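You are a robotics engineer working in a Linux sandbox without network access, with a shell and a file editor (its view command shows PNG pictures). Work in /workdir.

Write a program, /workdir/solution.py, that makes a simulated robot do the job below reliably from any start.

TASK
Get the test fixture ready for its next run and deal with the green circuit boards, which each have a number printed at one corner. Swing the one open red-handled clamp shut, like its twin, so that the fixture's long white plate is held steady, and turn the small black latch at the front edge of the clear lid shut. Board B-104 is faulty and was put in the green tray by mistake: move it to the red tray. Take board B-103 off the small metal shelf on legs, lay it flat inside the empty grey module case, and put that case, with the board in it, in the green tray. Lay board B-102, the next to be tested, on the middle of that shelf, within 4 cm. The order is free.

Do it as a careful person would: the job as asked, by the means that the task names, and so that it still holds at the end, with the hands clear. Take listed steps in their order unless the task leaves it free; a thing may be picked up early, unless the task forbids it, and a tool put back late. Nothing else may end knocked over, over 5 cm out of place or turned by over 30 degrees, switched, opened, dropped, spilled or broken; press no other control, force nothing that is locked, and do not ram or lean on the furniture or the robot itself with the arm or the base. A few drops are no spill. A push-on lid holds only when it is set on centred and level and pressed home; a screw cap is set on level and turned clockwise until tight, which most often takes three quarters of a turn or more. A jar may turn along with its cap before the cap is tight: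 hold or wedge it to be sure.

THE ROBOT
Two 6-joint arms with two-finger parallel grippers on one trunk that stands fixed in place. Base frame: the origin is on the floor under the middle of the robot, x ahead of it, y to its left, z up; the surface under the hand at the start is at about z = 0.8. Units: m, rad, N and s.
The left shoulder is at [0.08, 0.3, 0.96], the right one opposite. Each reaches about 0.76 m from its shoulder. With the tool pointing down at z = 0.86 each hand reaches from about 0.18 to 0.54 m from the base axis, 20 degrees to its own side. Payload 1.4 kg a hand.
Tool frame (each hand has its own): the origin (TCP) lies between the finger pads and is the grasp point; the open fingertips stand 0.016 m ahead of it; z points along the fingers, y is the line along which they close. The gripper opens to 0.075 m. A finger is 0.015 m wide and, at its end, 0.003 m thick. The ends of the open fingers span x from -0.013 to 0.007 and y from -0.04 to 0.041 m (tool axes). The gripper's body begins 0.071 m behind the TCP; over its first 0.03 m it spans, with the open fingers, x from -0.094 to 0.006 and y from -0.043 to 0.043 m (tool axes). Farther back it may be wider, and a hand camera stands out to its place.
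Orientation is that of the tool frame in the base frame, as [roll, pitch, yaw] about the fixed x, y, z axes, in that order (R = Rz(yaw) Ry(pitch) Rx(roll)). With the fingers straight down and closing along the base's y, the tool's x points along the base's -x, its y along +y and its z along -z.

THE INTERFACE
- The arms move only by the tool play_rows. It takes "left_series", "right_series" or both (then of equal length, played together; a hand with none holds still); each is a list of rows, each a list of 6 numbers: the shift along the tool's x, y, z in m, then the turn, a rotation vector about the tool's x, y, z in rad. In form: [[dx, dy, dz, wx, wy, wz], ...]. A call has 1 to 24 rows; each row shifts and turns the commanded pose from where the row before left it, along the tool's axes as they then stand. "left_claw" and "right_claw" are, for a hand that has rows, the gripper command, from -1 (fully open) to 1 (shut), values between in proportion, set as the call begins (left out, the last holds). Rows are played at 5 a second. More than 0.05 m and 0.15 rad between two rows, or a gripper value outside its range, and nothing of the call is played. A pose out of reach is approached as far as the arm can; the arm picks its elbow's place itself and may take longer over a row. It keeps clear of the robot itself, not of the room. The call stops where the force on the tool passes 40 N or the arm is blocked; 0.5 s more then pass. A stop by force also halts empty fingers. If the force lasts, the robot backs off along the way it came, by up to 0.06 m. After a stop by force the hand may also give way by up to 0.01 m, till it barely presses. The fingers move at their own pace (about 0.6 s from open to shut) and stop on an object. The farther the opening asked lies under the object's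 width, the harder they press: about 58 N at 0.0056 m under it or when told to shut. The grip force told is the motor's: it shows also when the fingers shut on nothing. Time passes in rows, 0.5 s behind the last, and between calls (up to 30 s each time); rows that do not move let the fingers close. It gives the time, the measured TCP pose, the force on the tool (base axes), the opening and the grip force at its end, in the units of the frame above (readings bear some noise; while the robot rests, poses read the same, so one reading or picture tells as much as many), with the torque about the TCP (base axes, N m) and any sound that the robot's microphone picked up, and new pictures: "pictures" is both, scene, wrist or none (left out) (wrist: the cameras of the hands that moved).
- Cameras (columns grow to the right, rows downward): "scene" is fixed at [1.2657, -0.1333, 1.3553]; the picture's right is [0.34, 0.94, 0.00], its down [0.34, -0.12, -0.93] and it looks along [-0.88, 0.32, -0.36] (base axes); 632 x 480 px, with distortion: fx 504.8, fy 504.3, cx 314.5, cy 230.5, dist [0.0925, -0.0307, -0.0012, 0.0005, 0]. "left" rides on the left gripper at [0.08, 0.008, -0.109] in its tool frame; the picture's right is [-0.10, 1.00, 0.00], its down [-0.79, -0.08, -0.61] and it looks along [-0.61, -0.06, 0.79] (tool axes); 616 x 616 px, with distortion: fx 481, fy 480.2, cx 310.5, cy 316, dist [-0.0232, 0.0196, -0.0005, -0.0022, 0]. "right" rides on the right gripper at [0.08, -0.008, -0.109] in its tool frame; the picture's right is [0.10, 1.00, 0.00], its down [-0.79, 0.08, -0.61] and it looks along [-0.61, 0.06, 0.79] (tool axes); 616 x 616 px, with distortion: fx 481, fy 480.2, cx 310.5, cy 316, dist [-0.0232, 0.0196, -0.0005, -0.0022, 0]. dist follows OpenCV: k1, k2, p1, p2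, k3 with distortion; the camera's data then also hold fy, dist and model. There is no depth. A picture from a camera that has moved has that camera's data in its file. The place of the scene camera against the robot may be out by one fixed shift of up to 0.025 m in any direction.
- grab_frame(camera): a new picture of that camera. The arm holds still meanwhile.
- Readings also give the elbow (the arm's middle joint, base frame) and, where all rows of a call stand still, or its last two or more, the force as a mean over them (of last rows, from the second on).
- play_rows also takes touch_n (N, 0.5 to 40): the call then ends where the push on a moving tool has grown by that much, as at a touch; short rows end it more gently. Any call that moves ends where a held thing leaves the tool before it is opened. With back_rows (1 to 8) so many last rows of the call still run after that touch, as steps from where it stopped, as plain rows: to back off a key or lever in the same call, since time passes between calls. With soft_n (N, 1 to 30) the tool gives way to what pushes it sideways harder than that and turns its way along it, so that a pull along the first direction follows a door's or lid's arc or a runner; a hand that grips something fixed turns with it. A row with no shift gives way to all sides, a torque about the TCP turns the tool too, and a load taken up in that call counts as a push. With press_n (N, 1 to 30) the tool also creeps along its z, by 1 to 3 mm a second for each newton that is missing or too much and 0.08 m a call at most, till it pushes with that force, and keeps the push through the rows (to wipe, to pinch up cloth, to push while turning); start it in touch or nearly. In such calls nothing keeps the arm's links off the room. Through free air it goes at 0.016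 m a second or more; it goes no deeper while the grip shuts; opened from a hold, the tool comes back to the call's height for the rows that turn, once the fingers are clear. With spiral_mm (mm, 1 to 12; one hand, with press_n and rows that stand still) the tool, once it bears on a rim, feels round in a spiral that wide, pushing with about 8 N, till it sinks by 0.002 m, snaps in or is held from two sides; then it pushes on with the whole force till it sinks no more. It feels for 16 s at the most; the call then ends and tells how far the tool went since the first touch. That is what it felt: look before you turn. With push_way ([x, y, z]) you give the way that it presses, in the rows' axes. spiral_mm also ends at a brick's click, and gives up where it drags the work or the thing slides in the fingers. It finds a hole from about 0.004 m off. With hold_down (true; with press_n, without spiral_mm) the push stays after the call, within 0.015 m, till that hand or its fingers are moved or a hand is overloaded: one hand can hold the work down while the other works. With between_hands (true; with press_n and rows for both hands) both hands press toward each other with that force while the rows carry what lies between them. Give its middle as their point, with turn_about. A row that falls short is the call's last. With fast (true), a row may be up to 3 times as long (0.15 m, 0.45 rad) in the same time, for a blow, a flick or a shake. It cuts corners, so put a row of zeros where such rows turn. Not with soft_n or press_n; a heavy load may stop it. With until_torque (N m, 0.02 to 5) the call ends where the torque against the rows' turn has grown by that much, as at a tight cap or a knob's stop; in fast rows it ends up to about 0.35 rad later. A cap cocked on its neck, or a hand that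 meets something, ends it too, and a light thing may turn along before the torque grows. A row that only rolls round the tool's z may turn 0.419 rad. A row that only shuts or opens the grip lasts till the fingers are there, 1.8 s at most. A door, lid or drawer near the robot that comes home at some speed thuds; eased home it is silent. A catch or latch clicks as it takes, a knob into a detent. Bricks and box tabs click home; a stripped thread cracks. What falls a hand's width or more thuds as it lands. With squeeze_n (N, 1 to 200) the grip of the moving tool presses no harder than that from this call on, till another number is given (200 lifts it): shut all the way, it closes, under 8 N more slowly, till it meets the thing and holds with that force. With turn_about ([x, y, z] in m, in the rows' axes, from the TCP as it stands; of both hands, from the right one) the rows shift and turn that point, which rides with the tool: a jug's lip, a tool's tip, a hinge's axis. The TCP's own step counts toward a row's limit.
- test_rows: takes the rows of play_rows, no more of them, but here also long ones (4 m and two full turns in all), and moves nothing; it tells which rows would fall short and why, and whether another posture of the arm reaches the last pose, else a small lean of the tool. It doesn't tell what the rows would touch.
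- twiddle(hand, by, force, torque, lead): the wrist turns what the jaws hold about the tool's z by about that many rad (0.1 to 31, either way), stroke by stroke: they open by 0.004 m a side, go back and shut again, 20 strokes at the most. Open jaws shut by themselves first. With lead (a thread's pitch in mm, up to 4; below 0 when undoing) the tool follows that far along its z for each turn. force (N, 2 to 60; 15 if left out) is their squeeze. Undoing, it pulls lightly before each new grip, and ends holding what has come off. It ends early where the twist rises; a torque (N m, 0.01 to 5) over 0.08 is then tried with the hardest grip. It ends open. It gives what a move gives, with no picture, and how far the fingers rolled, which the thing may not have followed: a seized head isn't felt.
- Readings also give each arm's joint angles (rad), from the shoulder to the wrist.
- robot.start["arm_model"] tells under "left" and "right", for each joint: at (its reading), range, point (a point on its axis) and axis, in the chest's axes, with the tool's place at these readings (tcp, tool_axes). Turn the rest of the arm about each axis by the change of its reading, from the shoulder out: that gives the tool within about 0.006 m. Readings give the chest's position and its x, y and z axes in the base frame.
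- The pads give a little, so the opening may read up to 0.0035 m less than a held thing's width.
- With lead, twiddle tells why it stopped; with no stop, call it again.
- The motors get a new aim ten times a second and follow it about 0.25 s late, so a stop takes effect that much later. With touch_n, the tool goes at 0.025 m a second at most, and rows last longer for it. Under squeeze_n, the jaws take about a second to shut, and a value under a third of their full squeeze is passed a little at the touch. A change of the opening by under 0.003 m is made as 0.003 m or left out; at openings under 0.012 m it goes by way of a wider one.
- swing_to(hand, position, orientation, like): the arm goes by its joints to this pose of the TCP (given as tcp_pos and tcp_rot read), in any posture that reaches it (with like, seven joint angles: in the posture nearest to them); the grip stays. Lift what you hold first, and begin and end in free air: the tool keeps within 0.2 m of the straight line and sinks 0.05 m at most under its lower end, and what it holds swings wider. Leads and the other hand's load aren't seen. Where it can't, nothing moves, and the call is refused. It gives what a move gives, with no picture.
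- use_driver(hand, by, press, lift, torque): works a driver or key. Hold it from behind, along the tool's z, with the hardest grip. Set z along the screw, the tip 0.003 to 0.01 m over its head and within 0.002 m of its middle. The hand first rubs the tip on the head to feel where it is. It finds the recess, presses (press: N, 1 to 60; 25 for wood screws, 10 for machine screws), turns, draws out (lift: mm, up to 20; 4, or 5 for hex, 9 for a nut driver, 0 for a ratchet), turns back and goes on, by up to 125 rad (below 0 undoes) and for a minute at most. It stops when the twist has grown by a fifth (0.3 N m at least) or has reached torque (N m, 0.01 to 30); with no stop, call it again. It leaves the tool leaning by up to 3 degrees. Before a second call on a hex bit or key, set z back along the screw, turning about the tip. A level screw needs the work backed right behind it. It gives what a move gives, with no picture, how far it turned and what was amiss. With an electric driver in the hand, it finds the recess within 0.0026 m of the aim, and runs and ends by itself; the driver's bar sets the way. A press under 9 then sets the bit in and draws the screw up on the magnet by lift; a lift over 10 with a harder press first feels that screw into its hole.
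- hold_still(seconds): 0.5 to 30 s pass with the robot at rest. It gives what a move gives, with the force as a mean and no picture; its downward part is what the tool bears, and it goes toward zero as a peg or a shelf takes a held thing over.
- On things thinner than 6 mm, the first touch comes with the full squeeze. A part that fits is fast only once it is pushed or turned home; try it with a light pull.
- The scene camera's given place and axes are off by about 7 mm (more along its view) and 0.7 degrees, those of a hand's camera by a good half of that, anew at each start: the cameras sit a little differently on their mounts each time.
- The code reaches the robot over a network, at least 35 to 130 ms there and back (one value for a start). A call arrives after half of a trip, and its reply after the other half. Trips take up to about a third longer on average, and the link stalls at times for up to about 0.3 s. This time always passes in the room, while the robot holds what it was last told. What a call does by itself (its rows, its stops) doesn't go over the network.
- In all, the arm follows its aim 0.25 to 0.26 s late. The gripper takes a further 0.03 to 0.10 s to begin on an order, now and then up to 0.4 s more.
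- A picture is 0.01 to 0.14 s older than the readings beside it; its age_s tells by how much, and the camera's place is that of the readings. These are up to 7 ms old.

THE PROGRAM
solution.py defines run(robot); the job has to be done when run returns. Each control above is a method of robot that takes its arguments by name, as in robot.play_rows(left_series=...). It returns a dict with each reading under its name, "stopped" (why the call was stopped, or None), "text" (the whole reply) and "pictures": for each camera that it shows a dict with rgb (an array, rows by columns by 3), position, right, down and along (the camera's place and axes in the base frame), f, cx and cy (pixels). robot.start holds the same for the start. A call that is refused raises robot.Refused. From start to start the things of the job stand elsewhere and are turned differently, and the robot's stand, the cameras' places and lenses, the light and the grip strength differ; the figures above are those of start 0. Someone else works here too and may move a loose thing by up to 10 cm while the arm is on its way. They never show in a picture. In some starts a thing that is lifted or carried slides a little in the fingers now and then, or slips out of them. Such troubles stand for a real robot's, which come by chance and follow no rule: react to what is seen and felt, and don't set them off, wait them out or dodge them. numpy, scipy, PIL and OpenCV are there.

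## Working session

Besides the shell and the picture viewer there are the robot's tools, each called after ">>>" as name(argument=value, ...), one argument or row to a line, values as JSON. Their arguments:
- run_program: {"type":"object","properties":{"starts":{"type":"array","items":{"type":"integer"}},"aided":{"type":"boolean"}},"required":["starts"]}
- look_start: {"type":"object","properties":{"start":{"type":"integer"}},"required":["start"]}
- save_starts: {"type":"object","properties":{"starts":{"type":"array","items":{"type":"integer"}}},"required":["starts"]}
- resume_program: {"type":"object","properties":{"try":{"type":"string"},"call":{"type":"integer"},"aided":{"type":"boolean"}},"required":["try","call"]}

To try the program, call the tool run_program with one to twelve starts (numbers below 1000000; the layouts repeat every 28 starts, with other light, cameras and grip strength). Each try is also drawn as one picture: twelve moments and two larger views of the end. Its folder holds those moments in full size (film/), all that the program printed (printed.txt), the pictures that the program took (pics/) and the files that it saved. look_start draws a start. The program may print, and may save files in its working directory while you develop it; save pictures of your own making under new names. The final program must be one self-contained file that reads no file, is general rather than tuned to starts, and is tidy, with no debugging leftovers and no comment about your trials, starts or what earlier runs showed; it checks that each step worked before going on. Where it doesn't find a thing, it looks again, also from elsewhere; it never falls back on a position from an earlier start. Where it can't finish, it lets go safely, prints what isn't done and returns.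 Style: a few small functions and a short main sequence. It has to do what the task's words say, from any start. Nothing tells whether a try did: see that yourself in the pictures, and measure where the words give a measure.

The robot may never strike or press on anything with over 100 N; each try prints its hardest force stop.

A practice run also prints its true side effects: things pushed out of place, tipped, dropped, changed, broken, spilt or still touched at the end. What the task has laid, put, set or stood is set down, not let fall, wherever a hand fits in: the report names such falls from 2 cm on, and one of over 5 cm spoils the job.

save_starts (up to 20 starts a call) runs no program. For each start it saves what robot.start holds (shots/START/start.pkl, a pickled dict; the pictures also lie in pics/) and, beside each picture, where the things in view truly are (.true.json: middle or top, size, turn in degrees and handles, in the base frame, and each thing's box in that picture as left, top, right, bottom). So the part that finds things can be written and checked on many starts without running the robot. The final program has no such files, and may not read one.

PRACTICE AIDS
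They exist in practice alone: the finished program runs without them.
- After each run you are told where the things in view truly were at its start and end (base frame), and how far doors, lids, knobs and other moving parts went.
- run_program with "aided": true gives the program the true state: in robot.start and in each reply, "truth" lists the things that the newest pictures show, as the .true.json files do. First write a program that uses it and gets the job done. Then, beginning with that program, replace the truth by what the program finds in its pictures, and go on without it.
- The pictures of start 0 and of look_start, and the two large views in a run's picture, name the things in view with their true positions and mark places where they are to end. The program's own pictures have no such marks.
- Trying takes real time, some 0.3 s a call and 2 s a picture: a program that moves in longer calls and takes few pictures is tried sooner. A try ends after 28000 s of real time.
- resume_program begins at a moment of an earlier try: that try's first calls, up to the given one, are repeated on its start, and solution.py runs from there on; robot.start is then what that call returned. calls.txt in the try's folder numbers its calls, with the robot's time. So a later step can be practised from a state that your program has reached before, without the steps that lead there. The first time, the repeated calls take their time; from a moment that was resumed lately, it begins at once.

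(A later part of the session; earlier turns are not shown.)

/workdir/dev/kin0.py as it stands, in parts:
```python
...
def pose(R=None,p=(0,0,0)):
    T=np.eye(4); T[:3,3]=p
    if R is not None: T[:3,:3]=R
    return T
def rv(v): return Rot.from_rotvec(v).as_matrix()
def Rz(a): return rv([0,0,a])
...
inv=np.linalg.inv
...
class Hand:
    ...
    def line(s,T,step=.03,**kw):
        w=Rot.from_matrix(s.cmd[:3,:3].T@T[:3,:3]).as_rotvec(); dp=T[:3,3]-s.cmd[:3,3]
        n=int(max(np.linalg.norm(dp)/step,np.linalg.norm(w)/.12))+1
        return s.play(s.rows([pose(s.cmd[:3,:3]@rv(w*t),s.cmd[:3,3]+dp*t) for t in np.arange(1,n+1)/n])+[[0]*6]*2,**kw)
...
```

```bash
cd /workdir; ls runs/003_start0 runs/003_start0/pics | head -40; head -c 1800 runs/003_start0/printed.txt; head -3 runs/003_start0/calls.txt | cut -c1-300
cat > dev/mont.py <<'E'
import cv2,numpy as np,sys
def mont(ims,cols=3,size=None,out='v/a.png',labels=None):
    ims=[cv2.imread(i) if isinstance(i,str) else i.copy() for i in ims]
    if size is None: size=ims[0].shape[1::-1]
    ims=[cv2.resize(i,size,interpolation=cv2.INTER_AREA if i.shape[1]>size[0] else cv2.INTER_CUBIC) for i in ims]
    if labels:
        for i,l in zip(ims,labels): cv2.putText(i,str(l),(4,16),0,.5,(0,255,255),1,cv2.LINE_AA)
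    while len(ims)%cols: ims.append(np.zeros_like(ims[0]))
    cv2.imwrite(out,np.vstack([np.hstack(ims[i:i+cols]) for i in range(0,len(ims),cols)]))
E
python3 -c "
import sys,pickle; sys.path.insert(0,'dev')
from mont import *
log=pickle.load(open('runs/003_start0/log.pkl','rb'))
ims=[l['d']['pictures'][l['side']]['rgb'][...,::-1].copy() for l in log]
lab=[f'{i} '+l['tag'] for i,l in enumerate(log)]
mont(ims[2:11],out='v/a.png',labels=lab[2:11],size=(500,500)); mont(ims[11:20],out='v/b.png',labels=lab[11:20],size=(500,500)); mont(ims[20:],out='v/c.png',labels=lab[20:],size=(500,500),cols=4)
"
```

```text
runs/003_start0:
calls.txt
film
film.png
log.pkl
pics
printed.txt
solution.py

runs/003_start0/pics:
000_left.json
000_left.png
000_right.json
000_right.png
000_scene.json
000_scene.png
001_left.json
001_left.png
002_right.json
002_right.png
003_left.json
003_left.png
005_left.json
005_left.png
006_left.json
006_left.png
008_left.json
008_left.png
009_left.json
009_left.png
010_left.json
010_left.png
014_left.json
014_left.png
017_left.json
017_left.png
018_left.json
018_left.png
019_left.json
019_left.png
up left t 2.0 err [-0.0004  0.0014 -0.0049] [-0.26  0.52  0.04] F [0.2, -0.1, -2.8] gap 0.075
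time: 2.0
left_tcp_pos: [0.3296, 0.3014, 0.9951]
left_tcp_rot: [3.137, -0.009, 3.141]
left_wrist_force: [0.2, -0.1, -2.8]
left_mean force: [-0.51, 0.42, -1.83]
left_ft_torque: [0.04, -0.03, -0.05]
left_finger_gap: 0.075
left_gripper_force: 0.0
left_joint angles: [-0.002, 0.168, 0.0, 1.585, 1.398, 1.576, -0.002]
left_elbow: [0.124, 0.3, 1.22]
right_tcp_pos: [0.3977, -0.3, 0.8844]
right_tcp_rot: [-3.138, 0.004, -3.135]
right_wrist_force: [-0.6, 0.7, -0.1]
right_mean force: [0.3, -0.01, -0.08]
right_ft_torque: [0.0, 0.02, 0.03]
right_finger_gap: 0.075
right_gripper_force: 0.1
right_joint angles: [0.002, 0.468, 0.0, 1.628, 1.044, 1.574, -0.005]
right_elbow: [0.199, -0.3, 1.196]
left joints allow a turn about the tool's z of: [2.094, -2.094]
chest position: [0.0001, -0.0002, 0.96]
chest axes: [[1.0, 0.0, 0.0], [0.0, 1.0, 0.0], [0.0, 0.0, 1.0]]
dict_keys(['stopped', 'text', 'time', 'left_tcp_pos', 'left_tcp_rot', 'left_wrist_force', 'left_mean force', 'left_ft_torque', 'left_finger_gap', 'left_gripper_force', 'left_joint angles', 'left_elbow', 'right_tcp_pos', 'right_tcp_rot', 'right_wrist_force', 'right_mean force', 'right_ft_torque', 'right_finger_gap', 'right_gripper_force', 'right_joint angles', 'right_elbow', "left joints allow a turn about the tool's z of", 'chest position', 'chest axes', 'truth', 'pictures'])
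up right t 4.0 err [ 0.0006  0.0003 -0.0053] [ 0.21  0.69 -0.21] F [0.0, -0.4, -1.4] gap 0.075
b102 left t 6.8 err [ 0.0028  0.0001 -0.0011] [ 0.32  0.11 -0.29] F [1.7, -1.4, 1.3] gap 0.075
b102 left t 9.0 err [-0.0001 -0.0019  0.0038] [ 0.32 -0.29 -0.4 ] F [0.5, -0.6, 2.2] gap 0.075
b102 left t 11.9 err [0.002  0.0001 0.0013] [-0.09 -0.4  -0.68] F [0.9, -0.7, 1.0] gap 0.1 2.0 s play_rows
2 4.0 s play_rows
3 6.8 s play_rows
```

View /workdir/v/a.png

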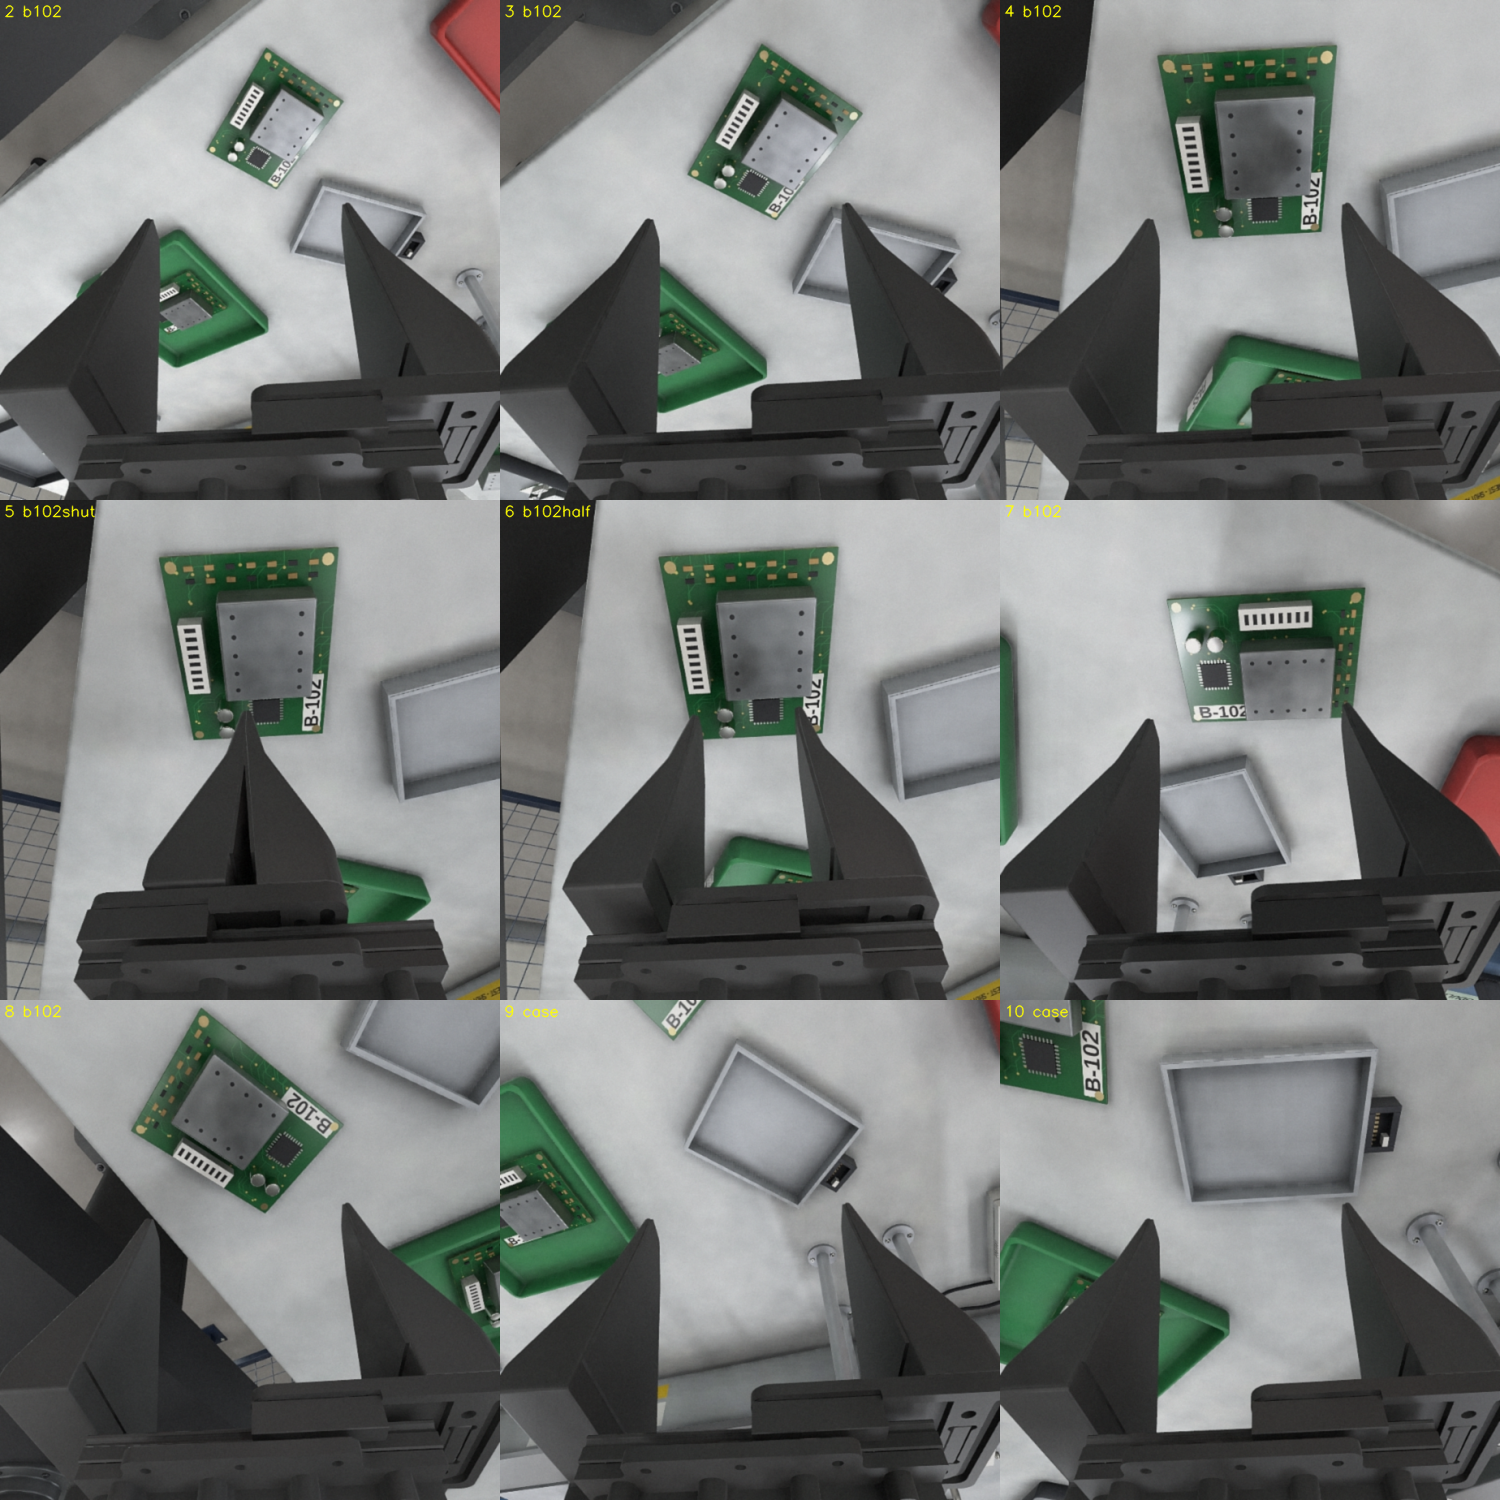

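View /workdir/v/b.png

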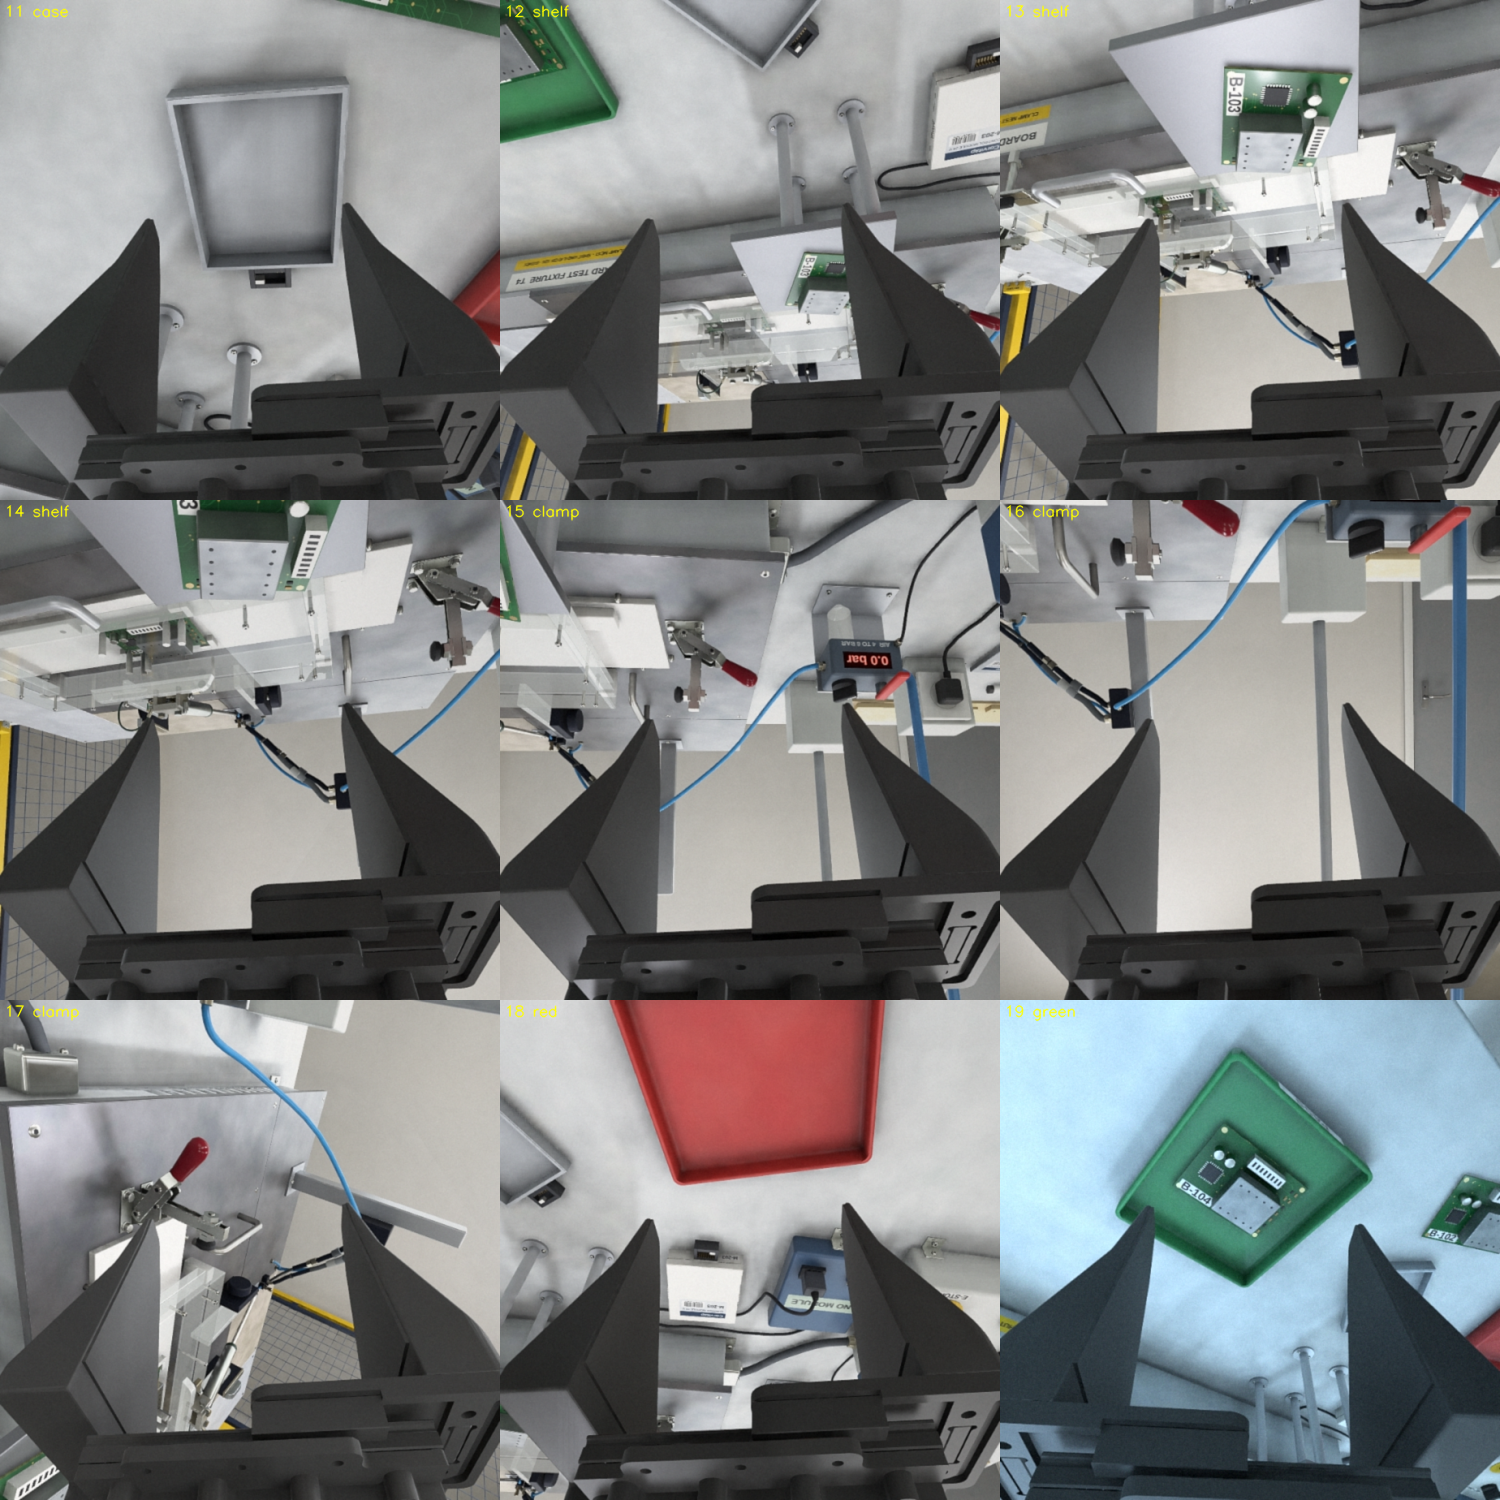

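View /workdir/v/c.png

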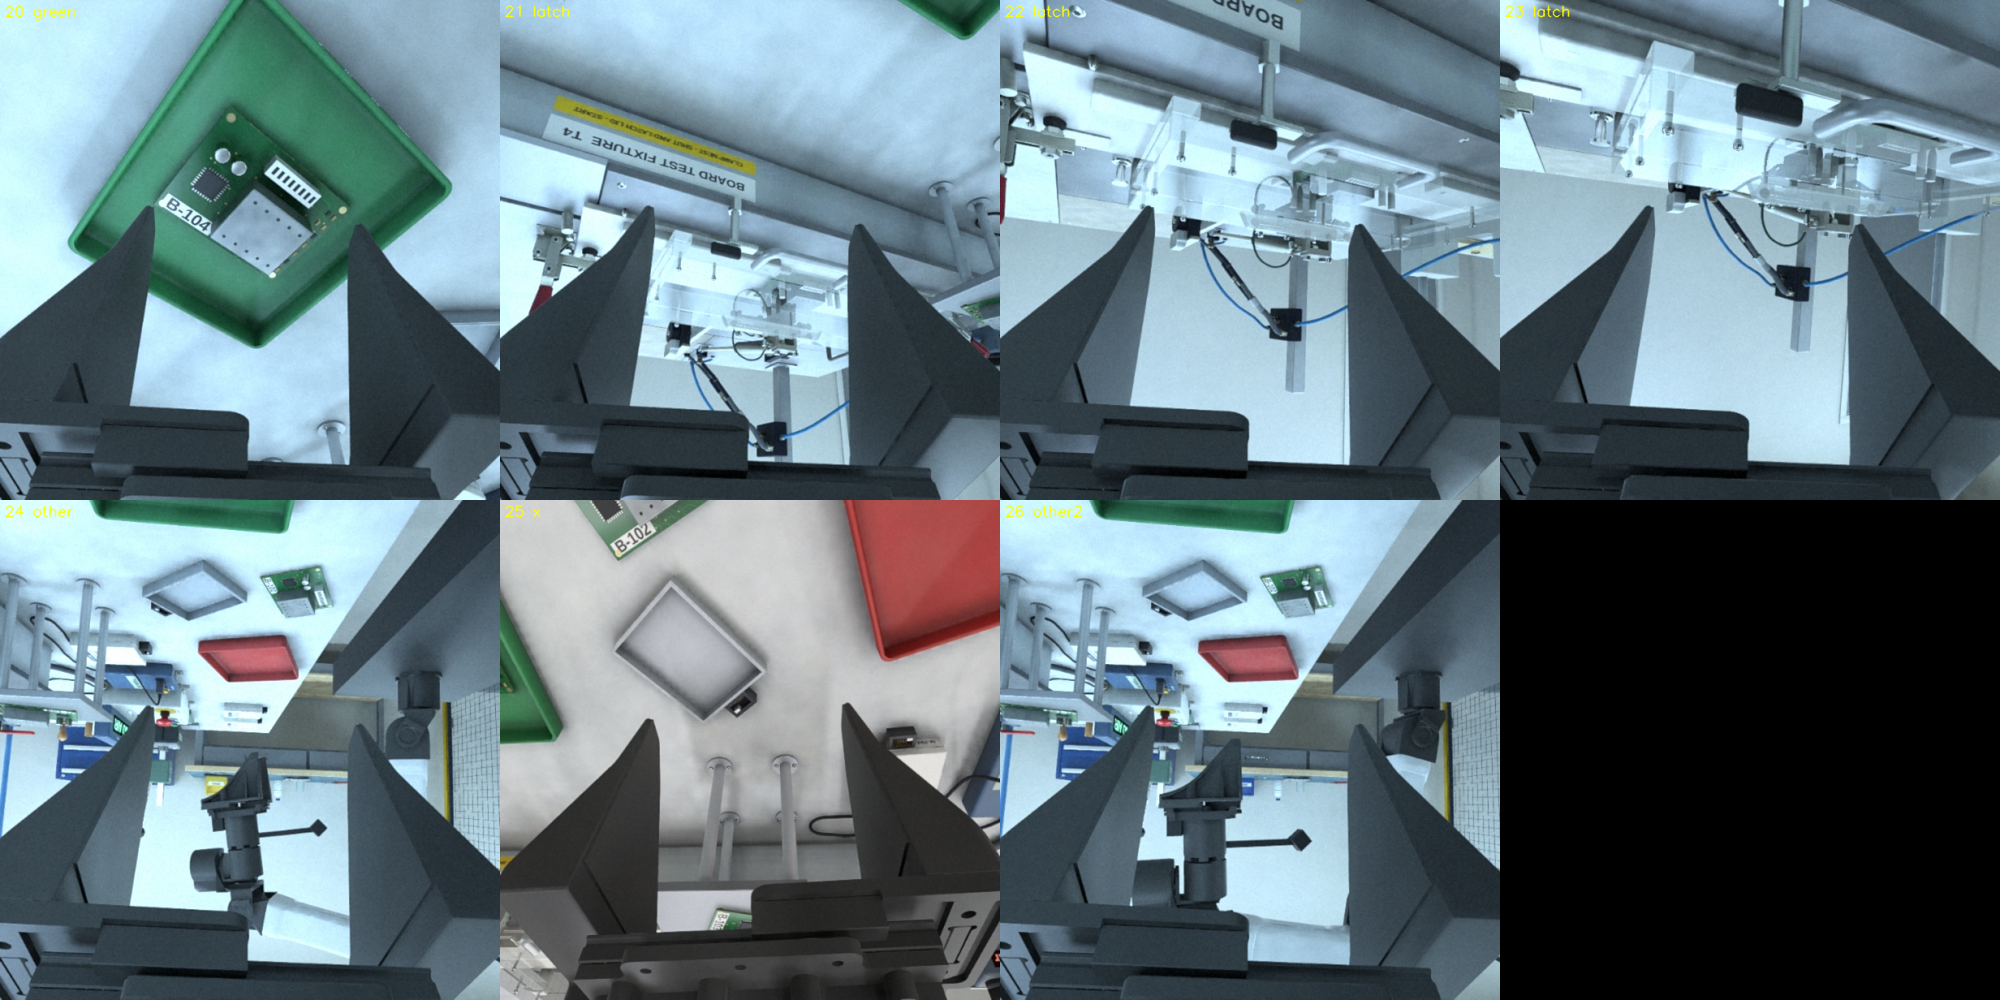

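```bash
cd /workdir; cat > dev/cam.py <<'E'
import cv2,numpy as np,pickle
from kin0 import *
np.set_printoptions(precision=4,suppress=True,linewidth=160)
def Kof(p): return np.array([[p['f'],0,p['cx']],[0,p['fy'],p['cy']],[0,0,1.]])
def Tof(p): return pose(Rot.from_matrix(np.c_[p['right'],p['down'],p['along']]).as_matrix(),p['position'])
def und(p): return cv2.undistort(p['rgb'][...,::-1].copy(),Kof(p),np.array(p['dist']))
def crop(im,x0,y0,x1,y1,s,grid=20):
    c=cv2.resize(im[y0:y1,x0:x1],None,fx=s,fy=s,interpolation=cv2.INTER_CUBIC)
    if grid:
        for x in range((x0//grid+1)*grid,x1,grid):
            X=int((x-x0+.5)*s); cv2.line(c,(X,0),(X,8),(0,255,255),1); cv2.putText(c,str(x),(X-12,20),0,.4,(0,0,255),1)
        for y in range((y0//grid+1)*grid,y1,grid):
            Y=int((y-y0+.5)*s); cv2.line(c,(0,Y),(8,Y),(0,255,255),1); cv2.putText(c,str(y),(10,Y+4),0,.4,(0,0,255),1)
    return c
def proj(K,T,P):
    Q=np.asarray(P,float)@T[:3,:3].T+T[:3,3]; return Q[...,:2]/Q[...,2:]*[K[0,0],K[1,1]]+K[:2,2]
E
python3 -c "
import sys; sys.path.insert(0,'dev')
from cam import *
log=pickle.load(open('runs/003_start0/log.pkl','rb'))
P=lambda i:log[i]['d']['pictures'][log[i]['side']]
a=crop(und(P(4)),180,40,430,310,3); b=crop(und(P(7)),190,80,470,300,3)
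c=crop(und(P(23)),240,0,500,200,3); d=crop(und(P(15)),180,110,350,280,4)
W=np.zeros((1500,1600,3),np.uint8)
W[:810,:750]=a; W[:660,760:1600]=b; W[820:1420,:780]=c; W[820:1500,800:1480]=d
cv2.imwrite('v/a.png',W)
"
```

```text
(no output)
```

View /workdir/v/a.png

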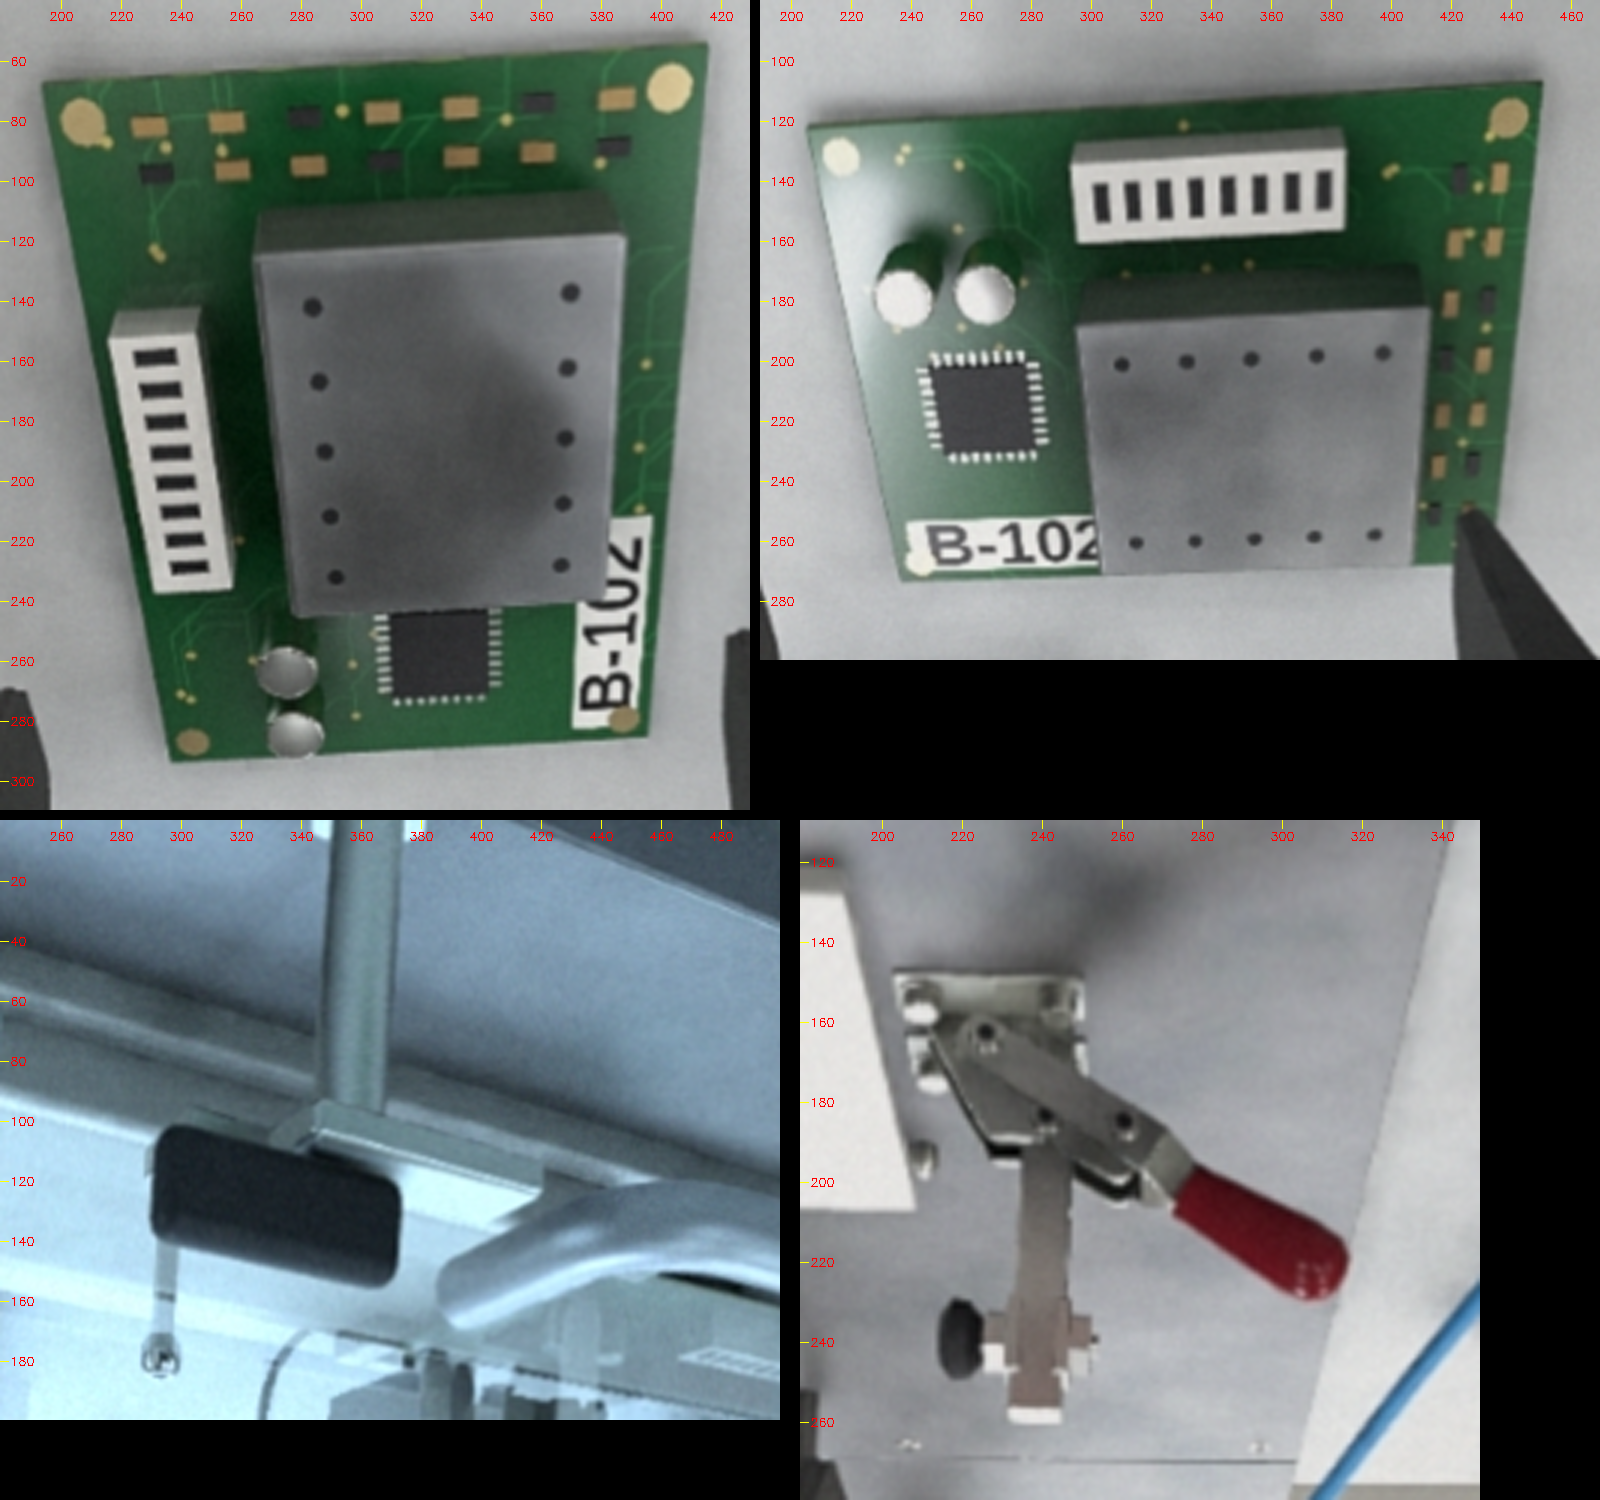

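```bash
cd /workdir; cat > dev/t2.py <<'E'
import sys; sys.path.insert(0,'dev')
from cam import *
from scipy.optimize import least_squares
log=pickle.load(open('runs/003_start0/log.pkl','rb'))
P=lambda i:log[i]['d']['pictures'][log[i]['side']]
A=dict(c_pp=(42,83),c_pm=(707,42),c_mm=(647,736),c_mp=(171,762),can_pp=(253,255),can_pm=(626,233),can_mm=(606,600),can_mp=(293,617),
con_pp=(108,338),con_pm=(196,333),con_mm=(234,588),con_mp=(155,593),pad_pp=(83,121),pad_mm=(623,719),pad_mp=(192,742),cap1=(287,672),cap2=(295,735),chip_mp=(392,698),chip_mm=(489,694),
h1=(312,307),h2=(319,381),h3=(325,451),h4=(330,516),h5=(336,577),g1=(570,292),g2=(568,368),g3=(565,437),g4=(563,503),g5=(561,565),lab_mp=(572,728),s1=(155,357),s8=(189,567),pad_pm=(670,88),lab_pm=(652,516))
B=dict(c_mp=(807,127),c_pp=(1543,81),c_mm=(901,582),can_mp=(1077,326),can_pp=(1430,307),can_pm=(1413,565),can_mm=(1102,573),con_mp=(1071,165),con_pp=(1346,149),con_pm=(1345,229),con_mm=(1079,243),
pad_mp=(840,157),pad_pp=(1508,118),pad_mm=(921,562),cap1=(985,294),cap2=(903,297),chip_mp=(928,366),chip_mm=(941,454),h5=(1122,364),h4=(1187,361),h3=(1251,358),h2=(1316,355),h1=(1383,352),g5=(1136,542),g4=(1195,541),g3=(1255,539),g2=(1314,537),g1=(1374,534),lab_mp=(907,521),s8=(1101,202),s1=(1324,190),chip_pp=(1028,361))
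A={k:np.array([180,40])+(np.array(v)+.5)/3-.5 for k,v in A.items()}
B={k:np.array([190,80])+(np.array(v)-[760,0]+.5)/3-.5 for k,v in B.items()}
K=Kof(P(4)); Tb=pose(Rz(np.radians(115)),(.279,.175,.8016))
fixed=dict(c_pp=(.047,.036,0),c_pm=(.047,-.036,0),c_mm=(-.047,-.036,0),c_mp=(-.047,.036,0))
names=[k for k in A if k in B and k not in fixed]
T0=[inv(Tof(P(i)))@Tb for i in (4,7)]
def unpack(x):
    Ts=[T0[i]@pose(rv(x[6*i:6*i+3]),x[6*i+3:6*i+6]) for i in (0,1)]
    pts=dict(fixed); pts.update({n:x[12+3*i:15+3*i] for i,n in enumerate(names)}); return Ts,pts
def res(x):
    Ts,pts=unpack(x); return np.concatenate([proj(K,T,pts[k])-D[k] for T,D in zip(Ts,(A,B)) for k in D if k in pts])
r=least_squares(res,np.zeros(12+3*len(names))); print('rms',np.sqrt(np.mean(r.fun**2)))
Ts,pts=unpack(r.x)
for n in names: print(n,(pts[n]*1000).round(1),end='; ')
print()
for T,D,n,z in((Ts[0],A,'pad_pm',0),(Ts[0],A,'lab_pm',0),(Ts[1],B,'chip_pp',.002)):
    Ti=inv(T); d=Ti[:3,:3]@inv(K)@np.r_[D[n],1]; print(n,1000*(Ti[:3,3]+d*(z-Ti[2,3])/d[2]))
for T,i in zip(Ts,(4,7)):
    Ct=Tb@inv(T); Cr=Tof(P(i)); print('true-read',Ct[:3,3]-Cr[:3,3],np.degrees(Rot.from_matrix(Ct[:3,:3]@Cr[:3,:3].T).as_rotvec()))
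    d=log[i]['d']; Tt=pose(Rot.from_euler('xyz',d['left_tcp_rot']).as_matrix(),d['left_tcp_pos']); print(' tcp',(Ct@inv(Cr)@Tt)[:3,3]-Tt[:3,3])
E
python3 dev/t2.py
```

```text
rms 0.12778307741759376
can_pp [32.6 13.9 15.5]; can_pm [ 32.7 -25.8  15.5]; can_mm [-12.9 -25.8  15.1]; can_mp [-12.6  13.8  15.7]; con_pp [22.  32.1  8.9]; con_pm [22.1 22.   9. ]; con_mm [-12.2  21.8   8.4]; con_mp [-12.2  32.1   8.7]; pad_pp [43.1 32.1  0.8]; pad_mm [-43.  -31.9   0.7]; pad_mp [-43.3  32.1   0.4]; cap1 [-25.2  16.1   9.5]; cap2 [-36.4  16.    9. ]; chip_mp [-36.3   2.1   1.4]; chip_mm [-36.5 -12.    1.6]; h1 [26.9  8.1 15.8]; h2 [18.3  8.  15.5]; h3 [ 9.8  8.  15.6]; h4 [ 1.3  8.1 15.7]; h5 [-7.3  8.  15.5]; g1 [ 26.8 -20.1  15.8]; g2 [ 18.3 -20.1  15.9]; g3 [  9.9 -20.   15.9]; g4 [  1.3 -20.1  15.7]; g5 [ -7.3 -20.   15.6]; lab_mp [-44.  -24.3   0.7]; s1 [19.4 27.1  8.8]; s8 [-8.8 27.1  8.4]; 
pad_pm [ 42.69   -32.3701   0.    ]
lab_pm [ -9.8651 -34.0258   0.    ]
chip_pp [-21.6618   2.4998   2.    ]
true-read [-0.0105  0.0022  0.0038] [-2.0706 -2.1713  2.1155]
 tcp [-0.0036 -0.0005  0.0078]
true-read [-0.0118 -0.006   0.0056] [-1.4531 -2.9918  1.8337]
 tcp [-0.007  -0.0063  0.009 ]
```

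```bash
cd /workdir; cat >> dev/cam.py <<'E'
def rect(p,Tplane,u,v,s,Tc=None,step=.02):
    "picture warped on the x-y plane of Tplane; u,v ranges in m; s px per m"
    Tc=Tof(p) if Tc is None else Tc
    U,V=np.meshgrid(np.arange(u[0],u[1],1/s),np.arange(v[1],v[0],-1/s))
    q=proj(Kof(p),inv(Tc)@Tplane,np.stack([U,V,0*U],-1)).astype(np.float32)
    im=cv2.remap(und(p),q[...,0],q[...,1],cv2.INTER_CUBIC)
    o=im.copy()
    for x in np.arange(np.ceil(u[0]/step)*step,u[1],step):
        X=int((x-u[0])*s); cv2.line(o,(X,0),(X,o.shape[0]),(0,255,255),1); cv2.putText(im,'%d'%round(x*1000),(X-10,12),0,.35,(0,0,255),1)
    for y in np.arange(np.ceil(v[0]/step)*step,v[1],step):
        Y=int((v[1]-y)*s); cv2.line(o,(0,Y),(o.shape[1],Y),(0,255,255),1); cv2.putText(im,'%d'%round(y*1000),(0,Y),0,.35,(0,0,255),1)
    return cv2.addWeighted(im,.8,o,.2,0)
def tcp(d,side): return pose(Rot.from_euler('xyz',d[side+'_tcp_rot']).as_matrix(),d[side+'_tcp_pos'])
def start(s): return pickle.load(open(f'shots/{s}/start.pkl','rb'))
def gam(im,g=.6): return (255*(im/255.)**g).astype(np.uint8)
E
python3 -c "
import sys; sys.path.insert(0,'dev')
from cam import *
log=pickle.load(open('runs/003_start0/log.pkl','rb'))
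d=log[26]['d']; XZ=pose(np.array([[1,0,0],[0,0,1],[0,-1,0]]))
a=rect(d['pictures']['right'],tcp(log[25]['d'],'left')@XZ,(-.15,.13),(-.04,.3),2200)
d=start(15); b=rect(d['pictures']['scene'],tcp(d,'left')@XZ,(-.15,.13),(-.04,.3),2200)
YZ=pose(np.array([[0,0,-1],[1,0,0],[0,-1,0]]),(-.045,0,0))
d=start(12); c=rect(d['pictures']['scene'],tcp(d,'left')@YZ,(-.11,.11),(-.04,.3),2200)
cv2.imwrite('v/a.png',gam(np.hstack([a,b,c])))
"
```

```text
(no output)
```

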